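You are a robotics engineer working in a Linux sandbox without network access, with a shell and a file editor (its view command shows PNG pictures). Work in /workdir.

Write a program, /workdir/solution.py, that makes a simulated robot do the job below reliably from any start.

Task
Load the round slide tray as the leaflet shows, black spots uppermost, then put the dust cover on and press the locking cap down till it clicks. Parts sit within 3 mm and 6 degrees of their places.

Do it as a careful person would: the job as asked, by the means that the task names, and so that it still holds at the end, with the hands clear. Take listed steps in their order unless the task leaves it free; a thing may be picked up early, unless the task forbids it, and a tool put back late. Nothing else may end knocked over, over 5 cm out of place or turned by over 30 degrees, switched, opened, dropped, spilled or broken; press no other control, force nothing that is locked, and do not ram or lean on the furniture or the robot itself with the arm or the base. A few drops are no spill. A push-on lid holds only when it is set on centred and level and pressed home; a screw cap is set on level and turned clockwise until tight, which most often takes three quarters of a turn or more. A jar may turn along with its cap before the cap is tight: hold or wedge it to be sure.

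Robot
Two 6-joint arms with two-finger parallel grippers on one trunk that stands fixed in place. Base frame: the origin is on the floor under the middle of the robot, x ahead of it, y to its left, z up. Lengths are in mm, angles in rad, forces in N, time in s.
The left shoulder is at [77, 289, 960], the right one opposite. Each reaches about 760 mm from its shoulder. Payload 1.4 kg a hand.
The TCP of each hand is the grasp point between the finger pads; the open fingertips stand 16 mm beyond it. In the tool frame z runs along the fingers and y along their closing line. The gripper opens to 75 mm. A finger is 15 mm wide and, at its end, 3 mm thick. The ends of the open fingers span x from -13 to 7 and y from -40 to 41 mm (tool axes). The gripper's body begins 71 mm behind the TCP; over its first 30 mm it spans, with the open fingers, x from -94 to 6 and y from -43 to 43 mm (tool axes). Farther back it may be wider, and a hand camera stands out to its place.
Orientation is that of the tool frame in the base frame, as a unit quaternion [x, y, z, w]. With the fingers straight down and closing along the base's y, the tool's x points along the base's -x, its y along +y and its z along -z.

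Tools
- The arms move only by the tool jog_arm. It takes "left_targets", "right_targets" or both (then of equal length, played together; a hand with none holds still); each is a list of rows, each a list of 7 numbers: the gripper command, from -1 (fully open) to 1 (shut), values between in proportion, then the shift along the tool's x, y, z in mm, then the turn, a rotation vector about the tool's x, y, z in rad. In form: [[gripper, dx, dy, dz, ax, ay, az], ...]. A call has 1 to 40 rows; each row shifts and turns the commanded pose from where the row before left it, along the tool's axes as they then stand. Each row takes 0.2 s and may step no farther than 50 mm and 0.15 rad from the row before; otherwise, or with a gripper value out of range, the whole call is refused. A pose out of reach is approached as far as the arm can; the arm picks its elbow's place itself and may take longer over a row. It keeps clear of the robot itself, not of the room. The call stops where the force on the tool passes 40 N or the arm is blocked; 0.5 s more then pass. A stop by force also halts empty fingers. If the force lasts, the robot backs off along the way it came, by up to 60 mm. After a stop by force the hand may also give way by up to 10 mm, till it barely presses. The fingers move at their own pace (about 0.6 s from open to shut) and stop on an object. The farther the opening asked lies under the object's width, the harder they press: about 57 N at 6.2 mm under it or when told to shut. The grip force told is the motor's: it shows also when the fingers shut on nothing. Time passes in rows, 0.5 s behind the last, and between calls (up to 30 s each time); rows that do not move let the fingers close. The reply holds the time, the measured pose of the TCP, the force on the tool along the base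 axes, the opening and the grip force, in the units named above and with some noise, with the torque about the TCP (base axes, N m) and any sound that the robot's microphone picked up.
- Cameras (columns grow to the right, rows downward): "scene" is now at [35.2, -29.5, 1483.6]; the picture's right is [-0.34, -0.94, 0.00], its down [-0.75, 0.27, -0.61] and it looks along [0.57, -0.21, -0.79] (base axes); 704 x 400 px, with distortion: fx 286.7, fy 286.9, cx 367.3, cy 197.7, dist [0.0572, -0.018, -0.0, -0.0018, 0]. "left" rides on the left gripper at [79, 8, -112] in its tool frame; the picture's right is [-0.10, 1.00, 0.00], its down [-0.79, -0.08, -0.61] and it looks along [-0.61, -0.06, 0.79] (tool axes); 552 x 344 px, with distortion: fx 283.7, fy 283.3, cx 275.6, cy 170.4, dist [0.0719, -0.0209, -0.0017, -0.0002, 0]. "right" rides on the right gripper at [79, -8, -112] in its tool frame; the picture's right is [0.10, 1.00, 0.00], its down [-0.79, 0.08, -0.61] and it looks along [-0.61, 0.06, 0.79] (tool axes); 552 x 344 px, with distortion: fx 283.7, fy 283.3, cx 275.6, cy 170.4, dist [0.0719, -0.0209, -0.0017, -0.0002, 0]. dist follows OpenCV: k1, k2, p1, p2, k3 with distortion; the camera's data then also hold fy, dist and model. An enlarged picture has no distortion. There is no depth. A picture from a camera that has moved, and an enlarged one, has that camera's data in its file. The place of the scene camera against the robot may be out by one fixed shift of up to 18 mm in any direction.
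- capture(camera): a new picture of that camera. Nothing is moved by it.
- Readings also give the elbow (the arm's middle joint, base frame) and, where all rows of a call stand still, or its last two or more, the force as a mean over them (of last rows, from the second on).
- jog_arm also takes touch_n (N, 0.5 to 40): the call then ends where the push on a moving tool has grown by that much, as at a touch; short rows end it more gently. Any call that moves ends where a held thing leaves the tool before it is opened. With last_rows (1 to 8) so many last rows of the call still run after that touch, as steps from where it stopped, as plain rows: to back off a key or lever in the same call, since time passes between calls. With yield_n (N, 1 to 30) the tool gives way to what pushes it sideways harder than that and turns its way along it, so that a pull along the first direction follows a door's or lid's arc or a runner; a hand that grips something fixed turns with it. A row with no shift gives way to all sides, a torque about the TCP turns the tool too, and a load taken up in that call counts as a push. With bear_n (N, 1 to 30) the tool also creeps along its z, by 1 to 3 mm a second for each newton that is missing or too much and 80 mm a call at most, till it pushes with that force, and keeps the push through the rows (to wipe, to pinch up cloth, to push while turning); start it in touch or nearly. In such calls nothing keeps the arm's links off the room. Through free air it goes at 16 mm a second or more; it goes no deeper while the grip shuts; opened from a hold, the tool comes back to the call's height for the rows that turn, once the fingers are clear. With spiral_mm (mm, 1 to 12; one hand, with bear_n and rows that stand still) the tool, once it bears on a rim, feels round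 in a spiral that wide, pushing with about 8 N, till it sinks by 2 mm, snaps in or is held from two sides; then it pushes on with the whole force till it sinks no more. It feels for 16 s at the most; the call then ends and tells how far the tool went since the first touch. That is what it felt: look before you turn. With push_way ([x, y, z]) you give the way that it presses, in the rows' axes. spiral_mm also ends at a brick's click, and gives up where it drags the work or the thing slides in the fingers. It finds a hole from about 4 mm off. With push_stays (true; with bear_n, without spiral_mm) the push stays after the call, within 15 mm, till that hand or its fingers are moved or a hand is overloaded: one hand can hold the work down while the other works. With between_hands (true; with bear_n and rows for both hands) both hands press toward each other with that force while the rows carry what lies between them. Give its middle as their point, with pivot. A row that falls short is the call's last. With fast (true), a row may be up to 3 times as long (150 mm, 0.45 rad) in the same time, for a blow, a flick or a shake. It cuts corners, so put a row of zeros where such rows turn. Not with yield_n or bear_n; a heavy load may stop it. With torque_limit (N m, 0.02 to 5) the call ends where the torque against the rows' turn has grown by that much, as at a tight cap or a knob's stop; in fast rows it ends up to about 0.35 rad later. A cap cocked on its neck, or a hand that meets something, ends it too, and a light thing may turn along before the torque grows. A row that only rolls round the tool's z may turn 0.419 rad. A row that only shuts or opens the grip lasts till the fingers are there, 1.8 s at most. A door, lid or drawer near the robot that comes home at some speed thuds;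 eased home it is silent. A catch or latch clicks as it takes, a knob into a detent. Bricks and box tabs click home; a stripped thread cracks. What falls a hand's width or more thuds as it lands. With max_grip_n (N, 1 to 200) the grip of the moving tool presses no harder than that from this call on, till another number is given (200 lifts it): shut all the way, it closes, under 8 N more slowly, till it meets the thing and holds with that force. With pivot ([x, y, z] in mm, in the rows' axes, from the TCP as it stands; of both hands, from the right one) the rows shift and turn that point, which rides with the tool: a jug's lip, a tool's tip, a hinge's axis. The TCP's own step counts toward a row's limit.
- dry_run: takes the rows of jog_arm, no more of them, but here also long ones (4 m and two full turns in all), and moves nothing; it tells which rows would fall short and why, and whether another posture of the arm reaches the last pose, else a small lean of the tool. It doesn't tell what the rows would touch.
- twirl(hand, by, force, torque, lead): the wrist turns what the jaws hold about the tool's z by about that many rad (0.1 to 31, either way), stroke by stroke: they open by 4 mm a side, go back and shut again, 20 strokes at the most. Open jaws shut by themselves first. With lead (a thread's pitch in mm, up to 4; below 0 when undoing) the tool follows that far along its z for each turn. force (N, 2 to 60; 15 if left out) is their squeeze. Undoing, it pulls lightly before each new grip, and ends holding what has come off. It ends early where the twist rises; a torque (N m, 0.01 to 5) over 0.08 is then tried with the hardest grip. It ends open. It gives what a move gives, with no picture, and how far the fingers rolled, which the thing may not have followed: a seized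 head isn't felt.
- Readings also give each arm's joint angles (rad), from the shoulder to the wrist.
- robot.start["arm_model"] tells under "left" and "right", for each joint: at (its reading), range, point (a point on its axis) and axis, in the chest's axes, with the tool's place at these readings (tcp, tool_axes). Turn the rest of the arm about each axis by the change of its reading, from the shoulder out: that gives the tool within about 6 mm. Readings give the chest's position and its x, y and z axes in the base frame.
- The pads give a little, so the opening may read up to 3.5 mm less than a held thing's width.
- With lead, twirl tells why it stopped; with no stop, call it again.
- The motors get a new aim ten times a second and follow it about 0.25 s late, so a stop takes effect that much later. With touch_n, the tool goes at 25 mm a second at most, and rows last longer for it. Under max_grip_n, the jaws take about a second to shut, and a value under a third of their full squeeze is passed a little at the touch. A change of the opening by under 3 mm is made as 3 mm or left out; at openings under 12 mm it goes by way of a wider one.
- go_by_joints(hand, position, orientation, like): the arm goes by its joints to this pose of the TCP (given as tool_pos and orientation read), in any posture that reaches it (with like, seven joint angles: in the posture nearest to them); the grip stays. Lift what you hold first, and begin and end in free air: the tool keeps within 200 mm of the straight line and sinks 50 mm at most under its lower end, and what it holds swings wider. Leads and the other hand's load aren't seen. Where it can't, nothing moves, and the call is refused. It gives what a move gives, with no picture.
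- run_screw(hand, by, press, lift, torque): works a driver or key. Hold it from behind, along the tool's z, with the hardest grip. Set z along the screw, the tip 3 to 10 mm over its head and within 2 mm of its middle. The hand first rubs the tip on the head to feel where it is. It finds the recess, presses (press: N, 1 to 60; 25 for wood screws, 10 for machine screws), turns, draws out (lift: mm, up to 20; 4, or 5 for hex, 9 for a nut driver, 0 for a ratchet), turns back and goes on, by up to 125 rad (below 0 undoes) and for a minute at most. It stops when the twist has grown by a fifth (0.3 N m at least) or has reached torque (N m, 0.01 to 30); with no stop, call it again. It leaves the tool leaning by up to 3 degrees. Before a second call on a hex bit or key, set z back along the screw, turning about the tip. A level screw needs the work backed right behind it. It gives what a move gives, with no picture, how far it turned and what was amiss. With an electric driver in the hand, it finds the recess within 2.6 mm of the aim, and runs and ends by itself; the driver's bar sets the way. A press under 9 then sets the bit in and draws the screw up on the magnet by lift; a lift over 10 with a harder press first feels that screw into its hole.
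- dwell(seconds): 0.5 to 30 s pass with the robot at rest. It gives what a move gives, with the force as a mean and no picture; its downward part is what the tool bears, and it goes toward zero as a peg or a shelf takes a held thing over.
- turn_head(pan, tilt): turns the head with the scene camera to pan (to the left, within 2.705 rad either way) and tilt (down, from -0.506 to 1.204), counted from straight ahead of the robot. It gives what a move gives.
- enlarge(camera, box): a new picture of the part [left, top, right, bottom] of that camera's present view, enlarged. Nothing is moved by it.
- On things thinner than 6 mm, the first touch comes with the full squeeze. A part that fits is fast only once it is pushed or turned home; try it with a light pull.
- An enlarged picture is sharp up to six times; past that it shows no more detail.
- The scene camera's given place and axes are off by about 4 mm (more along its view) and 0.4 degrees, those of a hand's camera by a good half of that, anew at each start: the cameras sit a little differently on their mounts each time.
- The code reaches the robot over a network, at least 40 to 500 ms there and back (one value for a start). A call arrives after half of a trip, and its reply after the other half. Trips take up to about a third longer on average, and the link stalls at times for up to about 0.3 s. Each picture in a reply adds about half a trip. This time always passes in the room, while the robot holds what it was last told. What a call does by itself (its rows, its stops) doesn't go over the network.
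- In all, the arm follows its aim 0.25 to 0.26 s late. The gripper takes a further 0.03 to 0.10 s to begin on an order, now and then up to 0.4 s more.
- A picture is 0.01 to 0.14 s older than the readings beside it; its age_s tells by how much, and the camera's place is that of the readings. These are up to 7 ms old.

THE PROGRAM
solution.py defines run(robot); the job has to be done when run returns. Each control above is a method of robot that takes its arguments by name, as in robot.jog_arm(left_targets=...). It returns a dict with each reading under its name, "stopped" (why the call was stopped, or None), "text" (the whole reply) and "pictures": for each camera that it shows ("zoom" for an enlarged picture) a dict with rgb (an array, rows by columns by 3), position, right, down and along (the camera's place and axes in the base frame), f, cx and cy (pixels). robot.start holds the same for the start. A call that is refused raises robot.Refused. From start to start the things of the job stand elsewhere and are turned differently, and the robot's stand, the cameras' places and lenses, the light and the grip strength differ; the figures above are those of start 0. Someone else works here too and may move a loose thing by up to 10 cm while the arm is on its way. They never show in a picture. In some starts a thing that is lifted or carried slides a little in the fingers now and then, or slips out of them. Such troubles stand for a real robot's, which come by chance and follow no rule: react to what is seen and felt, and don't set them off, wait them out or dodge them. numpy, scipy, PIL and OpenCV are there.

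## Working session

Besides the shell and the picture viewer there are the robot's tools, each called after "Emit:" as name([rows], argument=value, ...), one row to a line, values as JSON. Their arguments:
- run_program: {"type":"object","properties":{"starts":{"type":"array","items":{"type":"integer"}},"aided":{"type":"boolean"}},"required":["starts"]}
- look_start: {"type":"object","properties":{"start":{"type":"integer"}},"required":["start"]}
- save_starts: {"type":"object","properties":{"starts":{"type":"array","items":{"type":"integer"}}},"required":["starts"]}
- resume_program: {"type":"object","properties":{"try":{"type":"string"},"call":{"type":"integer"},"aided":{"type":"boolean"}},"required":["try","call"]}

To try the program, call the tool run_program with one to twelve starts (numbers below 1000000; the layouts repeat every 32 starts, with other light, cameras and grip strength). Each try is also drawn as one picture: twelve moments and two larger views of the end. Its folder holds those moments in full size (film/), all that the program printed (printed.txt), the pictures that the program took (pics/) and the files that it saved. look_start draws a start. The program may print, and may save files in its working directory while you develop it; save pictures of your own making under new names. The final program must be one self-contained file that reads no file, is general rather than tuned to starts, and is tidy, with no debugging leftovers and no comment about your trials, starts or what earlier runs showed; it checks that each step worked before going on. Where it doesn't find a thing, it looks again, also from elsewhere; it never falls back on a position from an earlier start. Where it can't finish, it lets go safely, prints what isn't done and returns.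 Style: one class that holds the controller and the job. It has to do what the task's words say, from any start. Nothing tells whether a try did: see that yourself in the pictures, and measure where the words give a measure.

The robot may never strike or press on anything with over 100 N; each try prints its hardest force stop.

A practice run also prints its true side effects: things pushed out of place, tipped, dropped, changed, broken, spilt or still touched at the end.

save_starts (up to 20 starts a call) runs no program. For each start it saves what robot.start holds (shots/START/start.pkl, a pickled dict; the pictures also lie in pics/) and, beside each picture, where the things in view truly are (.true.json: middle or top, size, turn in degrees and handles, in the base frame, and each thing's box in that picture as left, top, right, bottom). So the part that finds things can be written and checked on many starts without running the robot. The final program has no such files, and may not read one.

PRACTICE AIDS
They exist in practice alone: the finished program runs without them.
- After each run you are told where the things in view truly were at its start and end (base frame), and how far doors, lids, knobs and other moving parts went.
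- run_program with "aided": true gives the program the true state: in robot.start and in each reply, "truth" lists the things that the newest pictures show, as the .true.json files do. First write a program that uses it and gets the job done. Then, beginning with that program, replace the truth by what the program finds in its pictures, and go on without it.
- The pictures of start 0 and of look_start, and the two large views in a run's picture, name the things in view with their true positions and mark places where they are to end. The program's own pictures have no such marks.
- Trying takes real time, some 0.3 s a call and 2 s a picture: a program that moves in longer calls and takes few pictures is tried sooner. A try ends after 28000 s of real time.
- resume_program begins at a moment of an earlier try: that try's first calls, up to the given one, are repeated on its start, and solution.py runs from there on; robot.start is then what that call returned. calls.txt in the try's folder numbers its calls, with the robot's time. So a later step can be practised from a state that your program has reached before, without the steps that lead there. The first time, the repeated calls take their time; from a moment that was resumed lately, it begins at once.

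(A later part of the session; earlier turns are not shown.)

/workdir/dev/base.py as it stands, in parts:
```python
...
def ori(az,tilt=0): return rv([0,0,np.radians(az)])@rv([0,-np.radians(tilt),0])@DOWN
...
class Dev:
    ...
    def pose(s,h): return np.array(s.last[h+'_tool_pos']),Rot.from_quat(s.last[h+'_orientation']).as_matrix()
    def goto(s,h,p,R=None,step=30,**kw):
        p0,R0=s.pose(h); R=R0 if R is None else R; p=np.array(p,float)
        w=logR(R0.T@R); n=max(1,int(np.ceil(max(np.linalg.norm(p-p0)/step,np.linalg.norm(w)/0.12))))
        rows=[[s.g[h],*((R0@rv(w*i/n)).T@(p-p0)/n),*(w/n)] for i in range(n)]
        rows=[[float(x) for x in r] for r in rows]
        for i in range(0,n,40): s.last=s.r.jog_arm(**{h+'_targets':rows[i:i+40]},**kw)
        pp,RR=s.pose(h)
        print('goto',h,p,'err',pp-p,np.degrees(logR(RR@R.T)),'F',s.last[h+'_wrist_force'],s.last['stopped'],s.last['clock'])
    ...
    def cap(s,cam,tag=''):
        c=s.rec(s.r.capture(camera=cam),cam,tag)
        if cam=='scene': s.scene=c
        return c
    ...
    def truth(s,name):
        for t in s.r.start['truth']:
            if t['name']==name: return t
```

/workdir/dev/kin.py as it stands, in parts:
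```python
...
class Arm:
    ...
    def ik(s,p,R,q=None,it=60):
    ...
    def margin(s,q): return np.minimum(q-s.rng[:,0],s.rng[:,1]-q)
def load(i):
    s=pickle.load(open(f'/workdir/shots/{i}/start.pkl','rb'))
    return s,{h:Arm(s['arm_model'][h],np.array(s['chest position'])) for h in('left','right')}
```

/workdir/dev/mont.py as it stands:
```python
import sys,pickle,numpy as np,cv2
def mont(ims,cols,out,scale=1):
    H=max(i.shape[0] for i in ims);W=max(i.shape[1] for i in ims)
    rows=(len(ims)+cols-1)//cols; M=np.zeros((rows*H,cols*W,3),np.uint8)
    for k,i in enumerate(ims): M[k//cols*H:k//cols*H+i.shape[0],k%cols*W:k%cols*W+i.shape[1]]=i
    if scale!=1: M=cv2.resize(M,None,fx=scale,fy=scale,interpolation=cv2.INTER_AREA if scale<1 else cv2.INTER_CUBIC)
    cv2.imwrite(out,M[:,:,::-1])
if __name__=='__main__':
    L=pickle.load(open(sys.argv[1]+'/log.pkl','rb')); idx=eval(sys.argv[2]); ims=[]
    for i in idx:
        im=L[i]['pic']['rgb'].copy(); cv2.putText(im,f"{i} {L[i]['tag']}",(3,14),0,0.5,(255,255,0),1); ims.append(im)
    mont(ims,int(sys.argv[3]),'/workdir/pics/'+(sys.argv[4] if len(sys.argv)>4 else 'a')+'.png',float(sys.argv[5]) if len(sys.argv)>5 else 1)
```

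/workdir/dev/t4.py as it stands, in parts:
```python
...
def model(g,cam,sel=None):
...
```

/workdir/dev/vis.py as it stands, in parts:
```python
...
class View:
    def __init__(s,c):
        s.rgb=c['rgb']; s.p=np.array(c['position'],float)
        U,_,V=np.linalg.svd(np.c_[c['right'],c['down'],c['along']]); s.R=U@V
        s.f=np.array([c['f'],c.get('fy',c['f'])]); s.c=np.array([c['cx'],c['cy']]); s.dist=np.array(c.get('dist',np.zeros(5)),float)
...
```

View /workdir/pics/a.png

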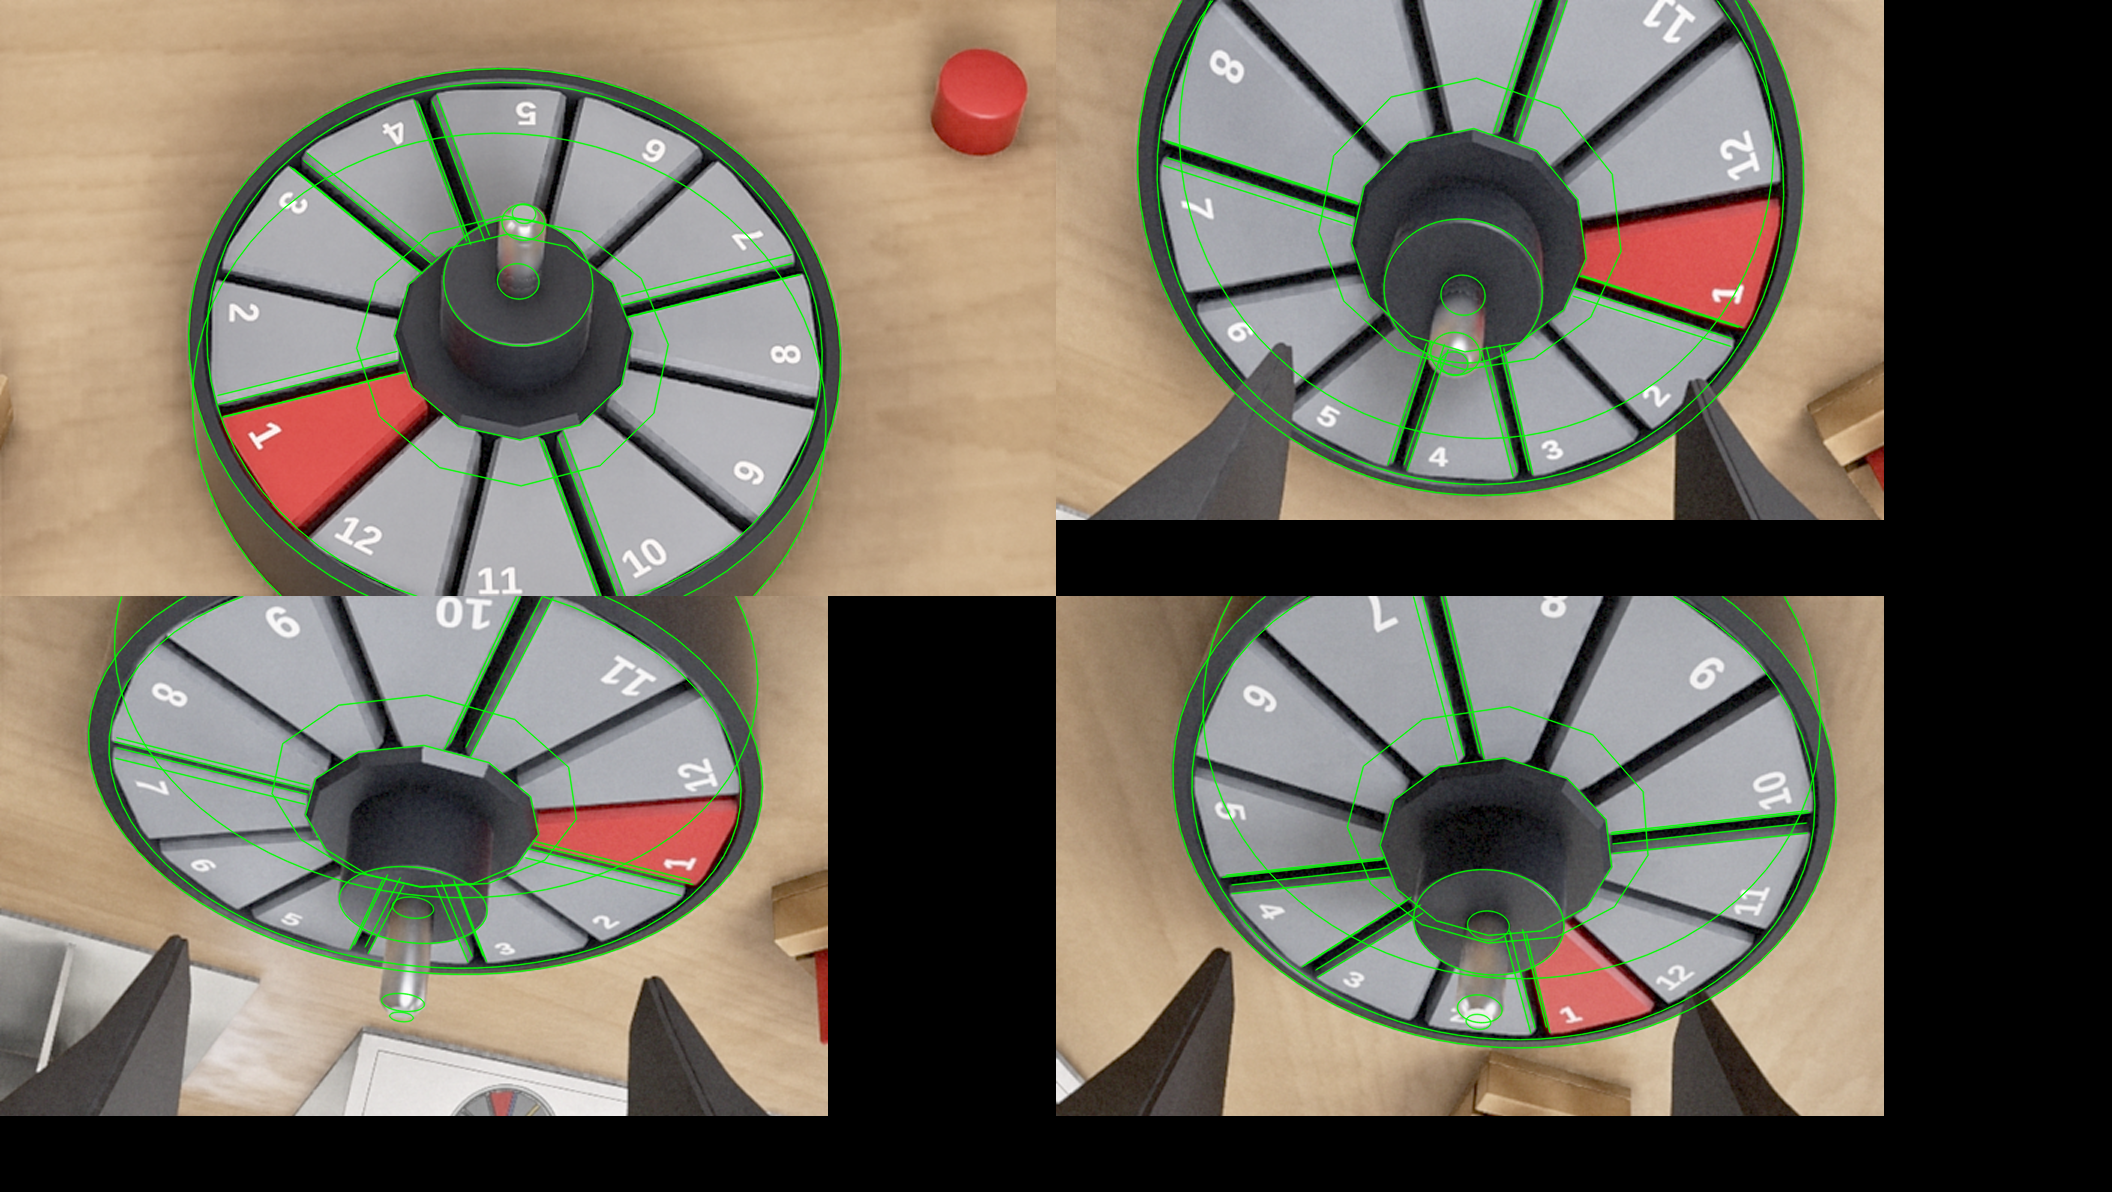

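```bash
cd /workdir
cat > solution.py <<'EOF'
import sys; sys.path.insert(0,'/workdir/dev')
from base import *
def run(robot):
    d=Dev(robot); T=np.array(d.truth('round slide tray')['centre']); rng=np.random.default_rng(1)
    for h,n in (('right',26),('left',20)):
        a=d.arm[h]; base=a.pt[0]; az0=np.degrees(np.arctan2(*(T-base)[1::-1])); k=0
        while k<n:
            az=az0+rng.uniform(-70,70); tilt=rng.uniform(0,50); R=ori(az,tilt)
            e=-R[:,0]*[1,1,0]; e/=np.linalg.norm(e)
            P=T-e*rng.uniform(0,90)+[rng.uniform(-25,25),rng.uniform(-25,25),rng.uniform(85,130)]
            q,err=a.ik(P,R,[np.radians(az0)*a.ax[0][2],1,1,.7,1.57,0])
            if err>.5 or a.margin(q).min()<.1 or q[2]<.5: continue
            k+=1
            if k==1: d.goto(h,P+[0,0,60],R)
            d.goto(h,P,R); p1=d.pose(h)[0]
            d.last=robot.jog_arm(**{h+'_targets':[[-1,0,0,0,0,0,0]]}); p2=d.pose(h)[0]
            d.last=robot.jog_arm(**{h+'_targets':[[-1,0,0,0,0,0,0]]}); p3=d.pose(h)[0]
            print('   settle',p2-p1,p3-p2)
            d.cap(h,h)
        d.goto(h,P+[0,0,60],R)
        sg=1 if h=='left' else -1
        d.goto(h,base*[1,1,0]+[150,sg*170,1060],ori(sg*50,30))
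    d.cap('scene','parked')
EOF
```

```text
(no output)
```

Emit:
run_program(starts=[5], aided=true)

```text
start 5: the program ran to its end; ended at 208 s after 191 calls; force stops 0; side effects: none; picture: runs/010_start5/film.png
truly, at the start (base frame, mm): round slide tray middle [493.0, -115.0, 784.0], turned -48.0 degrees; blue slide middle [516.0, 155.0, 771.0], turned -103.0 degrees; yellow slide middle [541.0, 260.0, 771.0], turned -103.0 degrees; red slide middle [499.0, 85.0, 771.0], turned -103.0 degrees; white slide middle [558.0, 330.0, 771.0], turned -103.0 degrees; green slide middle [533.0, 225.0, 771.0], turned -103.0 degrees; orange slide middle [508.0, 120.0, 771.0], turned -103.0 degrees; purple slide middle [550.0, 295.0, 771.0], turned -103.0 degrees; pink slide middle [525.0, 190.0, 771.0], turned -103.0 degrees; dust cover middle [495.0, -363.0, 757.0], turned 97.0 degrees; locking cap middle [633.0, -343.0, 750.0], turned -44.0 degrees; black divider middle [444.0, 630.0, 756.0], turned -90.0 degrees; front cover middle [535.0, 630.0, 756.0], turned -90.0 degrees; yellow ticket pad middle [448.0, 800.0, 758.0], turned -90.0 degrees; ribbed board middle [535.0, 715.0, 747.0], turned -90.0 degrees; slide sorter middle [529.0, 207.0, 751.0], turned -103.0 degrees
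truly, at the end (base frame, mm): round slide tray middle [493.0, -115.0, 784.0], turned -48.0 degrees; blue slide middle [516.0, 155.0, 771.0], turned -103.0 degrees; yellow slide middle [541.0, 260.0, 771.0], turned -103.0 degrees; red slide middle [499.0, 85.0, 771.0], turned -103.0 degrees; white slide middle [558.0, 330.0, 771.0], turned -103.0 degrees; green slide middle [533.0, 225.0, 771.0], turned -103.0 degrees; orange slide middle [508.0, 120.0, 771.0], turned -103.0 degrees; purple slide middle [550.0, 295.0, 771.0], turned -103.0 degrees; pink slide middle [525.0, 190.0, 771.0], turned -103.0 degrees; dust cover middle [495.0, -363.0, 757.0], turned 97.0 degrees; locking cap middle [633.0, -343.0, 750.0], turned -44.0 degrees; black divider middle [444.0, 630.0, 756.0], turned -90.0 degrees
F [-8.3, 8.1, -1.3] None 141.8
   settle [ 0.  -0.2  0.5] [0.  0.1 0. ]
goto left [ 455.34 -131.69  912.4 ] err [-0.24  1.79 -3.5 ] [ 0.12  0.22 -0.42] F [-6.4, 8.9, -2.4] None 145.5
   settle [0.5 0.  1. ] [ 0.  -0.1  0. ]
goto left [ 476.9  -124.24  876.48] err [ 1.8  -4.26  2.62] [-0.59 -0.11 -0.03] F [-1.0, 1.0, 2.2] None 148.4
   settle [-3.1  2.8 -6.3] [0.  0.1 0. ]
goto left [479.96 -70.32 894.91] err [-0.26  0.52  3.29] [-0.14 -0.63  0.29] F [-7.1, 5.8, -2.0] None 152.5
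   settle [-0.7  0.2 -1. ] [0. 0. 0.]
goto left [463.51 -55.58 906.1 ] err [ 2.49 -1.92  2.9 ] [-0.13 -0.28  0.08] F [7.2, -5.3, 0.9] None 155.2
   settle [-0.9  0.3 -1.3] [ 0.   0.  -0.1]
goto left [484.48 -89.96 913.08] err [0.32 2.56 1.82] [-0.65 -0.07 -0.08] F [1.7, -1.4, 0.7] None 159.6
   settle [ 0.  -0.4 -1. ] [0. 0. 0.]
goto left [493.83 -94.39 882.49] err [-0.63 -0.61  0.71] [ 0.32 -0.3   0.25] F [-6.6, 5.5, -1.6] None 163.1
   settle [ 0.3 -0.4 -0.3] [0.1 0.1 0. ]
goto left [429.58 -35.26 870.73] err [ 0.12  0.06 -5.13] [0.37 0.55 0.06] F [-2.8, 2.3, -0.8] None 166.2
   settle [0.1 0.2 0. ] [0. 0. 0.]
goto left [457.12 -53.77 877.88] err [-0.92  1.17  0.82] [ 0.13  0.09 -0.6 ] F [2.2, -2.4, 0.7] None 169.7
   settle [-0.3 -0.3 -0.3] [0. 0. 0.]
goto left [476.85 -88.28 878.94] err [ 3.45 -2.02  8.56] [-1.31 -0.93  0.24] F [0.2, 1.2, 0.2] None 173.4
   settle [-0.9  1.9 -2.7] [0.1 0.  0.1]
goto left [ 505.98 -110.22  885.25] err [-3.48  0.02 -4.35] [ 0.45  0.58 -0.03] F [6.0, -5.0, -0.1] None 178.4
   settle [-0.5  0.2 -1.1] [0.1 0.  0. ]
goto left [ 475.97 -103.88  886.75] err [ 2.23  0.48 -0.85] [ 0.06 -0.21 -0.17] F [-2.2, 2.5, -0.6] None 182.6
   settle [0.1 0.3 0.2] [0. 0. 0.]
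goto left [496.96 -69.   903.32] err [-0.46 -1.6   4.38] [-0.63 -0.24  0.32] F [-7.5, 4.8, -0.3] None 186.3
   settle [-0.2 -0.3  0.5] [0. 0. 0.]
goto left [411.39 -90.55 905.13] err [ 2.31  1.75 -0.73] [ 0.27 -0.05 -0.06] F [4.1, -6.9, 2.0] None 190.9
   settle [-1.  -0.4 -1. ] [0. 0. 0.]
goto left [ 392.91 -136.08  889.54] err [-1.41 -0.02  1.86] [-0.43  0.15 -0.04] F [-3.2, 9.5, -0.4] None 194.2
   settle [-0.1 -0.1  0.3] [ 0.  -0.1  0. ]
goto left [508.08 -26.62 875.1 ] err [ 1.52 -2.28  1.6 ] [ 0.01 -0.79 -0.04] F [3.9, -2.8, 0.0] None 199.7
   settle [-1.6  1.1 -2.2] [0.  0.  0.1]
goto left [508.08 -26.62 935.1 ] err [ -2.68   1.92 -41.  ] [0.88 0.38 0.1 ] F [-3.1, 2.4, -0.6] None 202.6
goto left [ 210.1  470.1 1060. ] err [ 0.2  1.6 -4.9] [-0.54 -0.32 -0.05] F [0.7, -1.2, -2.6] None 207.3
```

```bash
cd /workdir/dev; cat > p1_geom.py <<'EOF'
"""Load the round slide tray, put its dust cover on and click the locking cap home.

Lengths are in mm and angles in rad; a pose is a 4 x 4 matrix. The arms are soft and their
readings are some degrees off, so every grasp and every placing is aimed by fitting a model
of the part to a picture from the camera of the hand that does it.
"""
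import math
from types import SimpleNamespace

import cv2
import numpy as np
from scipy.ndimage import map_coordinates
from scipy.spatial.transform import Rotation

# The leaflet's order, clockwise from the red mark.
ORDER = ("blue", "yellow", "red", "white", "green", "orange", "purple", "pink")

# Sizes of the parts; heights count from the table.
TABLE = 740.0
SLIDE, SLIDE_THICK = 50.0, 3.0
TRAY_R, TRAY_TOP, RIM_R, RIM_TOP = 88.0, 30.0, 83.0, 32.0
SLOT_R, SLOT_HALF, SLOT_FLOOR, PITCH = 57.0, 2.05, 4.0, math.pi / 6
HUB_R, HUB_TOP, PIN_R, PIN_TOP = 19.8, 56.0, 6.0, 88.0
RACK_PITCH, RACK_TOP, RACK_HALF, RACK_FLOOR = 36.0, 22.0, 33.0, 6.0
COVER_R, COVER_TOP, KNOB_R, KNOB_TOP = 92.5, 18.0, 18.0, 34.0
CAP_R, CAP_TOP = 13.0, 21.0

X, Y, Z = np.eye(3)
DEG = math.pi / 180


# ---------------------------------------------------------------- geometry

def turn(vector):
    return cv2.Rodrigues(np.asarray(vector, float))[0]


def turn_of(rotation):
    return Rotation.from_matrix(rotation).as_rotvec()


def frame(place=(0, 0, 0), rotation=np.eye(3)):
    pose = np.eye(4)
    pose[:3, :3], pose[:3, 3] = rotation, place
    return pose


def nudge(step):
    """The pose of a small shift and turn, given as six numbers."""
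    return frame(step[:3], turn(step[3:6]))


def step_of(pose):
    return np.r_[pose[:3, 3], turn_of(pose[:3, :3])]


def inverse(pose):
    return frame(-pose[:3, :3].T @ pose[:3, 3], pose[:3, :3].T)


def apply(pose, points):
    return np.asarray(points, float) @ pose[:3, :3].T + pose[:3, 3]


def upright(place, yaw=0.0):
    return frame(place, turn(Z * yaw))


def heading(vector):
    return math.atan2(vector[1], vector[0])


def wrap(angle):
    return (angle + math.pi) % math.tau - math.pi


def unit(vector):
    return vector / np.linalg.norm(vector, axis=-1, keepdims=True)


def radial(angles):
    return np.stack([np.cos(angles), np.sin(angles), np.zeros_like(angles)], -1)


def pointing(azimuth, tilt):
    """Fingers down, then leant by tilt so that they point towards azimuth."""
    return turn(Z * azimuth) @ turn(-Y * tilt) @ np.diag([-1.0, 1.0, -1.0])


def square(rotation):
    u, _, v = np.linalg.svd(rotation)
    return u @ v


# ---------------------------------------------------------------- cameras

def make_view(picture):
    axes = square(np.c_[picture["right"], picture["down"], picture["along"]])
    return SimpleNamespace(
        rgb=picture["rgb"], pose=frame(picture["position"], axes),
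        f=np.array([picture["f"], picture.get("fy", picture["f"])]),
        c=np.array([picture["cx"], picture["cy"]]),
        dist=np.array(picture.get("dist", np.zeros(5)), float),
        clear=np.ones(picture["rgb"].shape[:2], np.uint8))


def project(view, points):
    local = (np.asarray(points, float) - view.pose[:3, 3]) @ view.pose[:3, :3]
    depth = np.maximum(local[..., 2], 1.0)
    x, y = local[..., 0] / depth, local[..., 1] / depth
    k1, k2, p1, p2, k3 = view.dist
    r = np.minimum(x * x + y * y, 2.4)
    gain = 1 + r * (k1 + r * (k2 + r * k3))
    return np.stack([x * gain + 2 * p1 * x * y + p2 * (r + 2 * x * x),
                     y * gain + p1 * (r + 2 * y * y) + 2 * p2 * x * y], -1) * view.f + view.c


def on_level(view, pixels, height):
    """Where the rays through these pixels meet a level plane."""
    matrix = np.array([[view.f[0], 0, view.c[0]], [0, view.f[1], view.c[1]], [0, 0, 1]])
    flat = cv2.undistortPoints(np.asarray(pixels, float).reshape(-1, 1, 2), matrix, view.dist)
    rays = np.c_[flat.reshape(-1, 2), np.ones(len(flat))] @ view.pose[:3, :3].T
    return view.pose[:3, 3] + rays * ((height - view.pose[2, 3]) / rays[:, 2:])


def sample(image, pixels, order=1, outside=np.nan):
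    return map_coordinates(image, [pixels[..., 1], pixels[..., 0]], order=order, cval=outside)


def in_sight(view, points):
    return sample(view.clear, project(view, points), 0, 0) > 0


def from_above(view, image, centre, half, height, cell):
    """A picture redrawn on a level grid (x by rows, y by columns), what of it is seen, the grid."""
    steps = np.arange(-half, half + cell / 2, cell)
    grid = np.stack(np.meshgrid(centre[0] + steps, centre[1] + steps, [height], indexing="ij"), -1)[:, :, 0]
    pixels = project(view, grid).astype(np.float32)
    return cv2.remap(image, pixels, None, cv2.INTER_LINEAR), in_sight(view, grid), grid


def hand_pieces(width):
    """Corners of the convex pieces of a gripper that is open so wide, in its tool frame."""
    outline = ((16, -7, 3), (0, -19, 7), (-40, -55, 18), (-66, -97, 25))
    pieces = [np.array([(x, side * (width / 2 + y), z) for z, back, thick in outline[i:i + 2]
                        for x in (6, back) for y in (0, thick)])
              for side in (1, -1) for i in range(3)]
    reach = max(52, width / 2 + 25)
    pieces.append(np.array([(x, y, z) for x in (-97, 10) for y in (-reach, reach) for z in (-62, -95)]))
    return pieces


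def blank(view, points, margin):
    """Mark the outline round these points as hidden."""
    hull = cv2.convexHull(np.clip(project(view, points), -4000, 4000).astype(np.int32))
    cv2.fillConvexPoly(view.clear, hull, 0)
    if margin:
        cv2.polylines(view.clear, [hull], True, 0, 2 * margin)


# ---------------------------------------------------------------- fitting edges

def edge_set(points, along, rising, layer=0):
    """Points on edges, each with the edge's direction and the side on which its layer rises."""
    points = np.asarray(points, float).reshape(-1, 3)
    spread = [np.broadcast_to(v, points.shape) for v in (along, rising)]
    return np.c_[points, spread[0], spread[1], np.broadcast_to(layer, len(points))]


def seek_edges(view, layers, pose, edges, reach):
    """Search across each edge for the steepest rise of its layer."""
    points = apply(pose, edges[:, :3])
    pixels = project(view, points)
    along = unit(project(view, points + 0.5 * edges[:, 3:6] @ pose[:3, :3].T) - pixels + 1e-9)
    normal = np.c_[-along[:, 1], along[:, 0]]
    rising = project(view, points + 0.5 * edges[:, 6:9] @ pose[:3, :3].T) - pixels
    normal *= np.where((rising * normal).sum(1) < 0, -1, 1)[:, None]
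    offsets = np.arange(-reach - 1, reach + 1.01, 0.5)
    path = pixels[:, None] + offsets[:, None] * normal[:, None]
    profile = np.zeros(path.shape[:2])
    for index in np.unique(edges[:, 9]).astype(int):
        chosen = edges[:, 9] == index
        profile[chosen] = sample(layers[index], path[chosen])
    profile[sample(view.clear, path, 0, 0) == 0] = np.nan
    rise = np.nan_to_num(profile[:, 2:] - profile[:, :-2], nan=-1.0)
    liking = 1 - 0.35 * (offsets[2:-2] / reach) ** 2
    peaks = (rise[:, 1:-1] >= rise[:, :-2]) & (rise[:, 1:-1] >= rise[:, 2:])
    peaks &= (rise[:, :-2] > 0) & (rise[:, 2:] > 0)
    best = (rise[:, 1:-1] * liking * peaks).argmax(1)
    rows = np.arange(len(edges))
    low, top, high = (rise[rows, best + i] for i in range(3))
    offset = offsets[best + 2] + 0.25 * (low - high) / np.minimum(low - 2 * top + high, -1e-9)
    seen = sample(view.clear, pixels, 0, 0) > 0
    found = seen & peaks[rows, best] & (top > 0.035)
    return pixels + np.where(found, offset, 0)[:, None] * normal, normal, found, seen


def fit_edges(view, layers, pose, model, reaches, spread, expected=None):
    """Move a pose until the model's edges lie on the picture's.

    model(eye) gives the edges seen from a point of the thing's frame; spread is how far the
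    pose may be from the expected one, in the thing's six directions. The result tells how
    many edge points agree, and what share that is of those in sight.
    """
    expected = pose if expected is None else expected
    weight = np.diag(1 / np.asarray(spread, float) ** 2)
    probes = [nudge(row) for row in np.diag([0.1] * 3 + [0.001] * 3)]
    agree = share = 0
    for reach in reaches:
        edges = model(apply(inverse(pose), view.pose[:3, 3]))
        targets, normal, found, seen = seek_edges(view, layers, pose, edges, reach)
        if found.sum() < 8:
            return SimpleNamespace(pose=pose, agree=0, share=0.0)
        points, targets, normal = edges[found, :3], targets[found], normal[found]

        def misses(trial):
            return ((project(view, apply(trial, points)) - targets) * normal).sum(1)

        scale = max(0.45, reach / 5)
        for soft in (2.5 * scale, 1.5 * scale, scale, scale):
            miss = misses(pose)
            slope = np.stack([misses(pose @ probe) - miss for probe in probes], 1) / ([0.1] * 3 + [0.001] * 3)
            trust = 1 / (1 + (miss / soft) ** 2) ** 2 / (1.5 * soft) ** 2
            pull = slope.T @ (trust * miss) + weight @ step_of(inverse(expected) @ pose)
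            pose = pose @ nudge(-np.linalg.solve(slope.T @ (trust[:, None] * slope) + weight, pull))
        agree = int((np.abs(misses(pose)) < 0.9).sum())
        share = agree / seen.sum()
    return SimpleNamespace(pose=pose, agree=agree, share=share)


def behind_post(points, eye, radius, top):
    """Whether an upright post on the frame's origin hides these points."""
    way = eye - points
    last = np.clip((top - points[:, 2]) / np.maximum(way[:, 2], 1e-6), 0, 1)
    nearest = np.clip(-(points[:, :2] * way[:, :2]).sum(1) / (way[:, :2] ** 2).sum(1), 0, last)
    gap = np.linalg.norm(points[:, :2] + nearest[:, None] * way[:, :2], axis=1)
    return (gap < radius) & (points[:, 2] < top)


def behind_slide(points, eye, slide, margin=2.0):
    """Whether a slide (thin along its y) hides these points."""
    back = inverse(slide)
    points, eye = apply(back, points), apply(back, eye)
    half = np.array([SLIDE, SLIDE_THICK, SLIDE]) / 2 + margin
    way = eye - points + 1e-9
    first, second = (-half - points) / way, (half - points) / way
    enter, leave = np.minimum(first, second).max(1), np.maximum(first, second).min(1)
    return (enter < leave) & (leave > 0) & (enter < 1)


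def post_sides(eye, radius, heights, outward=1, layer=0):
    """The two upright outlines of a post on the frame's origin."""
    spread = math.acos(min(1.0, radius / math.hypot(eye[0], eye[1])))
    sides = radial(heading(eye) + np.array([spread, -spread]))
    return np.vstack([edge_set(side * radius + np.outer(heights, Z), Z, outward * side, layer) for side in sides])


def ring_edges(eye, radius, height, facing, count=72, outward=1, layer=0):
    """The part of a level ring whose outside faces the eye by a cosine within this range."""
    out = radial((np.arange(count) + 0.5) * math.tau / count)
    cosine = (unit((eye - out * radius) * [1, 1, 0]) * out).sum(1)
    out = out[(cosine >= facing[0]) & (cosine <= facing[1])]
    return edge_set(out * radius + Z * height, np.cross(Z, out), outward * out, layer)


# ---------------------------------------------------------------- the tray

def seat(slot):
    """Where a slide stands in the tray's frame; slot 0 is the first, and x points to the hub."""
    return upright(radial(np.array(-slot * PITCH)) * SLOT_R + Z * (SLOT_FLOOR + SLIDE / 2), math.pi - slot * PITCH)


def tray_edges(eye, loaded=()):
    parts = [ring_edges(eye, TRAY_R, RIM_TOP, (-1, -0.1)), ring_edges(eye, TRAY_R, 0, (0.4, 1), 48)]
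    for slot in range(12):
        out = radial(np.array(-slot * PITCH))
        across = np.cross(Z, out)
        slant = eye @ across / max(eye[2] - TRAY_TOP, 1.0)
        line = np.outer(np.arange(36.0, 78, 4), out)
        for side in (1, -1) if slot not in loaded else ():
            if side * slant > 0.59:
                parts.append(edge_set(line + side * 3.4 * across + Z * TRAY_TOP, out, side * across))
            elif side * slant > -1.1:
                parts.append(edge_set(line + side * SLOT_HALF * across + Z * 27.7, out, side * across))
        if eye @ out > 31.2 - 0.5 * (eye[2] - TRAY_TOP):
            parts.append(edge_set(31.2 * out + np.outer([-5.5, 5.5], across) + Z * TRAY_TOP, across, out))
        out = radial(np.array((0.5 - slot) * PITCH))
        across = np.cross(Z, out)
        chord = 81.8 * out + np.outer([-10.0, -5, 0, 5, 10], across) + Z * TRAY_TOP
        lip = chord + (eye - chord) * (RIM_TOP - TRAY_TOP) / max(eye[2] - TRAY_TOP, 1.0)
        hidden = np.linalg.norm(lip[:, :2], axis=1) > RIM_R
        lip = unit(lip[hidden] * [1, 1, 0])
        parts += [edge_set(chord[~hidden], across, -out), edge_set(lip * RIM_R + Z * RIM_TOP, np.cross(Z, lip), -lip)]
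    edges = np.vstack(parts)
    edges = edges[~behind_post(edges[:, :3], eye, HUB_R + 2, HUB_TOP + 2)]
    edges = np.vstack([edges, ring_edges(eye, HUB_R, HUB_TOP, (-1, -0.3), 36), post_sides(eye, HUB_R, [44, 48, 52])])
    hidden = behind_post(edges[:, :3], eye, PIN_R + 2, PIN_TOP + 2)
    for slot in loaded:
        hidden |= behind_slide(edges[:, :3], eye, seat(slot))
    return edges[~hidden]


def brightness(view):
    """The brightest colour channel, with 1 for a well lit surface."""
    value = view.rgb.max(2).astype(np.float32)
    return cv2.GaussianBlur(value, (0, 0), 0.7) / np.percentile(value, 70)
EOF
cat > t5.py <<'EOF'
from p1_geom import *
import pickle,sys
from mont import mont
np.set_printoptions(precision=2,suppress=True,linewidth=170)
L=pickle.load(open('../runs/010_start5/log.pkl','rb'))
def show(v,pose,model,sc=1):
    im=cv2.resize(v.rgb,None,fx=sc,fy=sc,interpolation=cv2.INTER_CUBIC); im[cv2.resize(v.clear,None,fx=sc,fy=sc)==0]//=2
    for u in project(v,apply(pose,model(apply(inverse(pose),v.pose[:3,3]))[:,:3])): cv2.circle(im,tuple(int(x) for x in np.clip((u+.5)*sc-.5,-99,9999)*16),16,(0,255,0),-1,cv2.LINE_AA,4)
    return im
if __name__=='__main__':
  T0=upright([493,-115,740],(-48-90)*DEG); out=[]; ims=[]; last={'left':T0,'right':T0}
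  for e in L[:-1]:
    h=e['tag']; v=make_view(e['pic']); tool=frame(e['state'][h+'_tool_pos'],Rotation.from_quat(e['state'][h+'_orientation']).as_matrix())
    for p in hand_pieces(75): blank(v,apply(tool,p),6)
    B=[brightness(v)]; best=None
    for k,dx in enumerate([(0,0,0)]+[(a,b,c) for a in (-9,9) for b in (-9,9) for c in (-6,6)]):
        f=fit_edges(v,B,frame(dx)@last[h],tray_edges,(14,10,7,5,3,2,2),[30]*3+[.1]*3)
        if best is None or f.agree>best.agree: best=f
        if best.share>.75: break
    f=best
    if f.share>.7: last[h]=f.pose
    print(h,k,f.agree,round(f.share,2),f.pose[:3,3]-T0[:3,3],turn_of(f.pose[:3,:3]@T0[:3,:3].T)/DEG)
    out.append(dict(h=h,q=np.array(e['state'][h+'_joint angles'])[[0,1,3,4,5,6]],cam=v.pose,tool=tool,T=f.pose,share=f.share,F=e['state'][h+'_wrist_force'],M=e['state'][h+'_moment'])); ims.append(show(v,f.pose,tray_edges))
  pickle.dump(out,open('cal5.pkl','wb'))
  mont(ims[::6]+[L[-1]['pic']['rgb'][:344,76:628]],3,'../pics/a.png')
EOF
time python3 t5.py
```

```text
right 0 25 0.93 [ 1.17 10.79 -0.54] [ 0.77  2.99 -1.28]
right 0 285 0.86 [-5.39  6.19  1.07] [ 2.55  2.49 -1.85]
right 0 136 0.92 [-2.86  4.25 -1.38] [ 3.01  2.12 -0.64]
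right 0 318 0.87 [-7.49  1.27 -3.32] [ 2.73  2.33 -2.26]
right 0 200 0.82 [-3.79  7.48  6.68] [ 2.65  2.54 -2.02]
right 0 323 0.86 [-5.45  3.8   0.26] [ 2.47  2.22 -2.45]
right 0 264 0.89 [-7.31  0.64 -4.31] [ 2.85  1.99 -2.08]
right 0 309 0.85 [-3.72  2.41 -0.18] [ 2.52  2.36 -2.36]
right 0 108 0.89 [-3.85  2.29 -4.68] [ 3.08  1.94 -1.2 ]
right 0 300 0.86 [-7.66 -0.89 -2.14] [ 2.68  2.31 -2.62]
right 0 295 0.86 [-6.37 -0.86 -0.89] [ 2.58  2.34 -2.85]
right 0 229 0.94 [-3.97  2.2  -2.77] [ 3.03  2.12 -1.38]
right 0 251 0.83 [-5.18  5.59  1.42] [ 2.36  2.37 -2.33]
right 0 162 0.95 [-4.51  5.07  4.83] [ 2.75  2.57 -1.09]
right 0 262 0.82 [-2.6   3.1   1.39] [ 2.15  1.98 -2.8 ]
right 0 301 0.86 [-4.3   3.31  0.68] [ 2.4   2.28 -2.43]
right 0 173 0.86 [-5.16  1.79 -3.05] [ 2.97  2.12 -1.84]
right 0 265 0.83 [-2.93  5.35  4.85] [ 2.61  2.29 -2.03]
right 0 270 0.78 [-5.32  5.3   1.23] [ 2.18  2.15 -2.53]
right 0 304 0.85 [-5.08  3.47  0.27] [ 2.14  2.2  -2.47]
right 0 193 0.94 [-3.72  4.9   0.26] [ 2.7   2.4  -0.72]
right 0 313 0.93 [-5.19  1.14 -0.47] [ 2.96  2.01 -2.47]
right 4 188 0.8 [-3.    8.08  8.61] [ 2.7   2.45 -2.07]
right 0 242 0.9 [-4.46  5.03  2.36] [ 2.55  2.52 -1.45]
right 0 164 0.94 [-3.09  4.49  0.95] [ 2.87  2.38 -0.47]
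right 0 256 0.79 [-4.06  6.83  4.42] [ 2.37  2.18 -2.48]
left 0 247 0.94 [ -2.41 -12.27   7.95] [-4.22  0.39  4.78]
left 0 149 0.97 [-8.05 -3.22  6.54] [-1.38  3.29  3.47]
left 0 112 0.95 [-11.46 -11.57   7.  ] [-2.91  2.29  4.21]
left 0 255 0.96 [  1.63 -12.72   8.31] [-4.74 -1.34  4.49]
left 0 168 0.95 [ -8.4  -10.03   6.01] [-3.27  1.67  4.7 ]
left 0 166 0.95 [ -5.25 -16.61   6.64] [-4.36  0.22  4.64]
left 0 124 0.96 [ -4.63 -15.46   7.63] [-5.28  0.74  4.06]
left 0 281 0.94 [-3.51 -5.77  6.88] [-1.95  1.52  5.  ]
left 0 280 0.93 [-3.66 -4.25  6.68] [-1.91  1.66  4.96]
left 2 103 0.91 [ -0.98 -20.23   9.82] [-4.96  0.15  4.18]
left 0 216 0.94 [ -4.15 -12.26   7.96] [-3.36  1.18  4.85]
left 0 251 0.9 [ 2.17 -1.28  6.89] [-1.96  0.38  5.38]
left 0 244 0.96 [-2.21 -9.    9.66] [-3.67  1.71  4.44]
left 0 244 0.94 [  1.28 -15.09   8.48] [-3.82 -0.4   4.9 ]
left 1 132 0.95 [-10.25  -4.68   7.63] [-1.18  3.08  3.85]
left 0 133 0.95 [ -6.71 -16.72   9.03] [-4.75  1.46  3.85]
left 0 106 0.97 [-9.65 -8.57  8.85] [-2.4   3.13  3.61]
left 0 273 0.93 [ -0.89 -12.22   8.33] [-4.63 -0.01  4.59]
left 0 230 0.95 [ -0.41 -13.37   7.15] [-5.58 -1.35  3.88]
left 0 276 0.9 [ 1.19 -4.9   7.13] [-1.26  1.6   5.  ]
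real	0m3.755s
user	0m3.567s
sys	0m0.221s
```

View /workdir/pics/a.png

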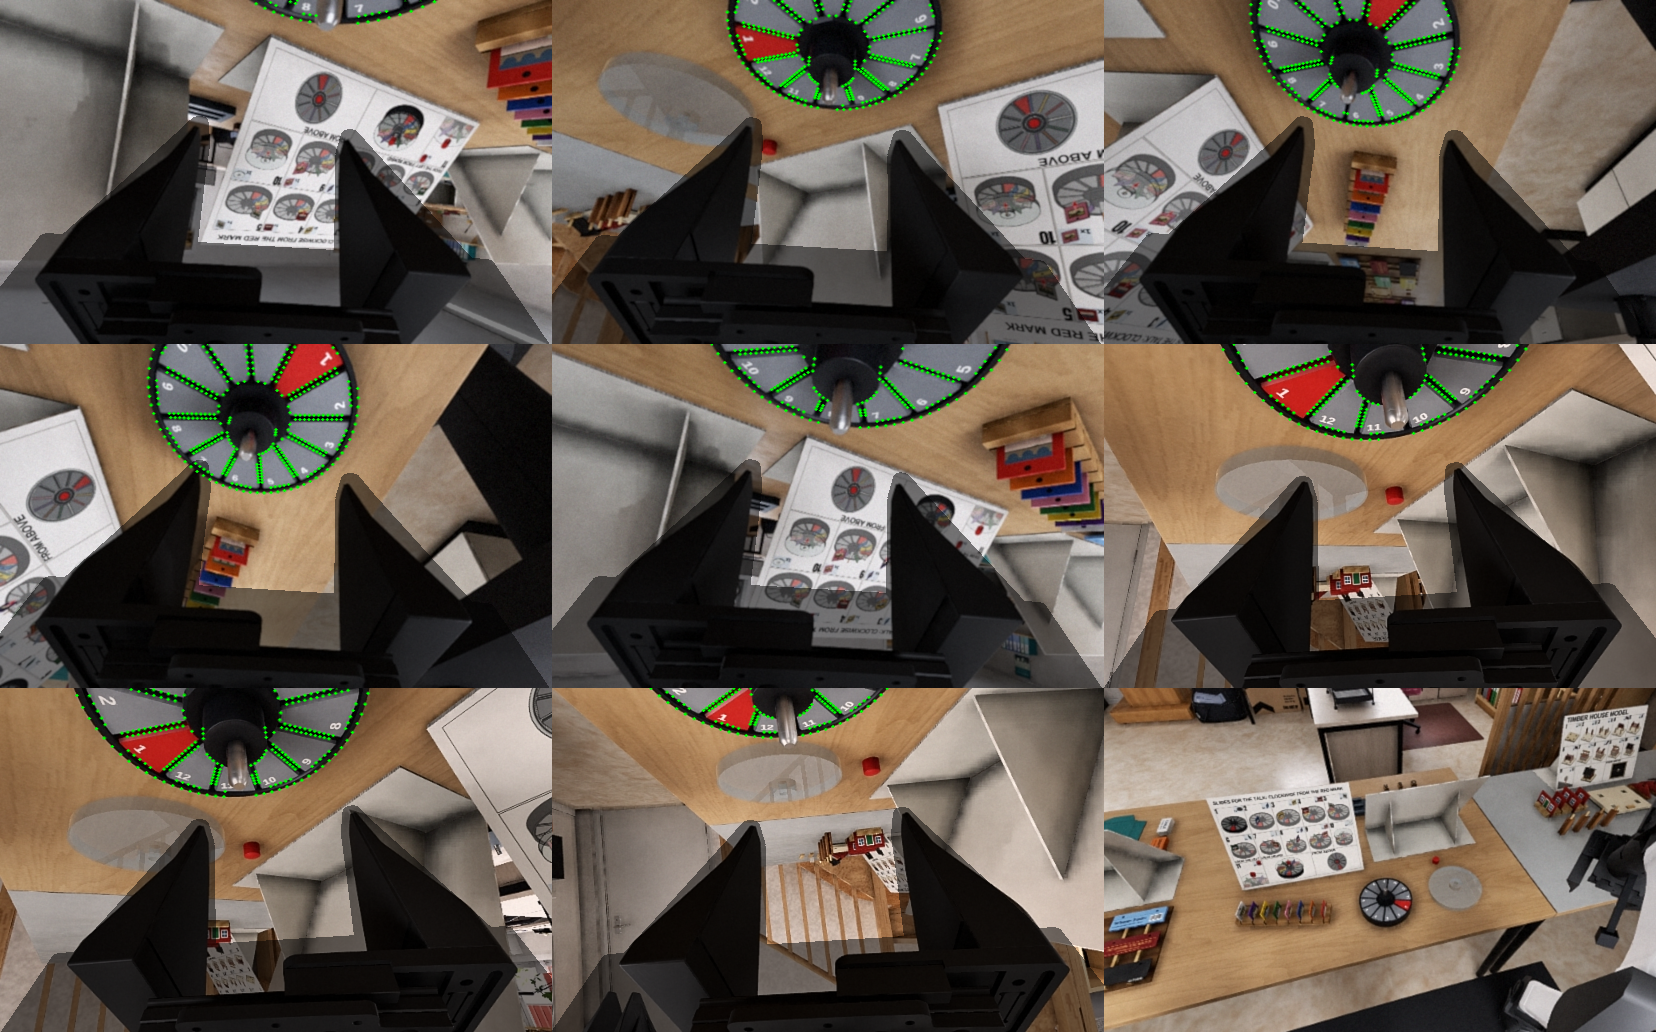

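```bash
cd /workdir/dev; cat > t6.py <<'EOF'
from p1_geom import *
import pickle,kin
from scipy.optimize import least_squares
np.set_printoptions(precision=2,suppress=True,linewidth=170)
D=pickle.load(open('cal5.pkl','rb')); s,A=kin.load(5); T0=upright([493,-115,740],(-48-90)*DEG)
for h in A:
    a=A[h]; d=[e for e in D if e['h']==h]; d=d[1:] if h=='right' else d
    mount=np.mean([inverse(e['tool'])@e['cam'] for e in d],0); mount[:3,:3]=square(mount[:3,:3]); print(h,mount[:3,3],mount[:3,:3].T.round(4).tolist())
    Q=[]
    for e in d:
        t=e['cam']@inverse(mount); q,_=a.ik(t[:3,3],t[:3,:3],e['q']); Q.append(q)
    print('q diff',np.std(np.array(Q)-[e['q'] for e in d],0)*1000)
    def grav(q):
        p,R,Jm,P=a.fk(q,True); cs=[(P[1]+P[2])/2,(P[2]+P[3])/2,P[4],p-R[:,2]*110-R[:,0]*44]; ms=[1.2,1.0,.45,.75]; first=[1,2,3,5]
        return np.array([sum(np.cross(c-P[j],[0,0,-9.8e-3*m])@Jm[3:,j] for c,m,f in zip(cs,ms,first) if f>=j) for j in range(6)])
    Gt=np.array([grav(q) for q in Q])
    for mode in ('off','off+mount','off+mount+grav','+play','+toolrot','+harm'):
        def res(x):
            o=[]
            for e,q,g in zip(d,Q,Gt):
                dq=x[:6].copy()
                if mode not in('off','off+mount'): dq=dq+x[12:18]*g*.3
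                if mode in('+play','+toolrot','+harm'): dq=dq+x[18:24]*np.tanh(g/.05)
                if mode=='+harm': dq=dq+x[24:30]*(q-np.mean(Q,0))
                p,R=a.fk(q+dq); m=np.zeros(6) if mode=='off' else x[6:12]*[100,100,100,.25,.25,.25]
                if mode in ('+toolrot','+harm'): m=m*[1,1,1,8,8,8]
                cam=frame(p,R)@mount@nudge(m); T=cam@inverse(e['cam'])@e['T']
                o.append(step_of(inverse(T0@nudge([x[30]*20,x[31]*20,0,0,0,x[32]*.3]))@T)*[1,1,1,100,100,100])
            return np.r_[np.ravel(o),x*15]
        r=least_squares(res,np.zeros(33)); o=r.fun[:-33].reshape(-1,6)
        print(mode,'rms',np.sqrt((o**2).mean(0))*[1,1,1,.573,.573,.573],'off',r.x[:6]/DEG,'mount',r.x[6:9]*100,r.x[9:12]*.25/DEG,'\n    g',r.x[12:18]*.3/DEG,'play',r.x[18:24]/DEG,'lin',r.x[24:30]/DEG)
EOF
python3 t6.py
```

```text
left [  79.17    8.   -111.3 ] [[-0.0979, 0.9952, -0.0006], [-0.7871, -0.0779, -0.6119], [-0.609, -0.0594, 0.7909]]
q diff [0.78 1.37 2.41 1.48 0.77 0.85]
off rms [0.98 0.58 0.43 0.1  0.16 0.09] off [-0.16  0.66 -0.27  1.1   0.11 -5.88] mount [ 0. -0.  0.] [-0. -0. -0.] 
    g [ 0.  0.  0. -0.  0.  0.] play [-0.  0. -0.  0. -0. -0.] lin [-0.  0.  0. -0. -0.  0.]
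off+mount rms [0.69 0.48 0.49 0.12 0.1  0.09] off [-0.28  0.87 -0.27  0.89  0.02 -5.72] mount [-0.08  2.34  1.05] [ 0.06 -0.19  0.31] 
    g [-0.  0. -0.  0.  0. -0.] play [ 0.  0. -0.  0. -0. -0.] lin [-0. -0. -0.  0.  0.  0.]
off+mount+grav rms [0.7  0.25 0.39 0.15 0.1  0.09] off [-0.29  1.21 -0.97  0.78 -0.01 -5.77] mount [-0.13  1.45  1.76] [ 0.08 -0.21  0.31] 
    g [-0.   -0.02  0.04  0.57  0.03  0.  ] play [ 0.  0. -0.  0. -0.  0.] lin [-0. -0.  0. -0.  0.  0.]
+play rms [0.69 0.26 0.4  0.15 0.1  0.08] off [-0.29  0.61 -0.52  0.4  -0.01 -5.79] mount [-0.09  1.44  1.9 ] [ 0.04 -0.21  0.31] 
    g [-0.   -0.02  0.06  0.59 -0.02  0.  ] play [-0.    0.61 -0.52  0.4   0.04  0.05] lin [ 0. -0.  0.  0. -0.  0.]
+toolrot rms [0.69 0.26 0.39 0.16 0.1  0.08] off [-0.29  0.61 -0.52  0.4  -0.02 -3.64] mount [4.34 1.38 1.86] [ 0.01 -0.19  0.25] 
    g [-0.   -0.02  0.05  0.59 -0.02  0.  ] play [ 0.    0.61 -0.52  0.4   0.04  0.05] lin [-0. -0.  0. -0. -0.  0.]
+harm rms [0.68 0.25 0.36 0.14 0.1  0.09] off [-0.28  0.17 -0.53  0.37  0.01 -3.65] mount [4.35 1.81 1.1 ] [ 0.02 -0.19  0.25] 
    g [ 0.    0.09 -0.02  0.71 -0.15  0.  ] play [ 0.    0.17 -0.53  0.37  0.    0.04] lin [-0.4  -0.18  0.36  0.27 -0.1  -0.13]
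right [  79.17   -7.53 -113.18] [[0.0972, 0.9953, -0.0005], [-0.7866, 0.0765, -0.6127], [-0.6098, 0.06, 0.7903]]
q diff [0.8  1.37 2.29 1.27 0.88 0.89]
off rms [1.21 1.07 0.67 0.25 0.3  0.13] off [ 1.61 -0.23  0.68 -1.5   3.16 -1.17] mount [-0. -0. -0.] [-0. -0.  0.] 
    g [-0.  0.  0. -0. -0. -0.] play [-0. -0. -0.  0.  0.  0.] lin [0. 0. 0. 0. 0. 0.]
off+mount rms [0.38 0.59 0.31 0.09 0.08 0.12] off [ 1.39  0.09  0.33 -1.18  3.   -1.68] mount [ 1.98 -1.23 -2.52] [-0.33  0.09 -0.17] 
    g [-0.  0. -0. -0. -0. -0.] play [-0. -0. -0.  0. -0.  0.] lin [-0.  0. -0. -0. -0.  0.]
off+mount+grav rms [0.35 0.59 0.3  0.09 0.08 0.13] off [ 1.4  -0.32  0.04 -1.15  3.   -1.66] mount [ 2.02 -1.84 -2.08] [-0.37  0.08 -0.18] 
    g [-0.    0.03  0.07  0.16  0.34  0.  ] play [-0. -0.  0.  0. -0. -0.] lin [-0. -0.  0. -0. -0.  0.]
+play rms [0.33 0.59 0.3  0.09 0.08 0.13] off [ 1.4  -0.18  0.04 -0.59  3.   -1.67] mount [ 2.02 -1.94 -1.92] [-0.4   0.08 -0.18] 
    g [-0.    0.04  0.06  0.21  0.22  0.  ] play [-0.   -0.18  0.04 -0.54  0.06  0.  ] lin [ 0. -0. -0. -0. -0.  0.]
+toolrot rms [0.33 0.59 0.3  0.09 0.08 0.13] off [ 1.4  -0.18  0.05 -0.58  3.   -0.6 ] mount [-0.3  -2.07 -1.97] [-0.05  0.09 -0.13] 
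    g [0.   0.04 0.05 0.22 0.23 0.  ] play [ 0.   -0.18  0.05 -0.54  0.06  0.  ] lin [ 0.  0. -0. -0. -0. -0.]
+harm rms [0.3  0.57 0.31 0.09 0.08 0.13] off [ 1.39  0.09  0.07 -0.72  2.99 -0.6 ] mount [-0.3  -1.78 -2.36] [-0.05  0.09 -0.13] 
    g [ 0.   -0.02  0.05  0.65  0.11  0.  ] play [-0.    0.09  0.07 -0.69  0.05  0.  ] lin [-0.21  0.46  0.17  0.47 -0.09 -0.02]
```

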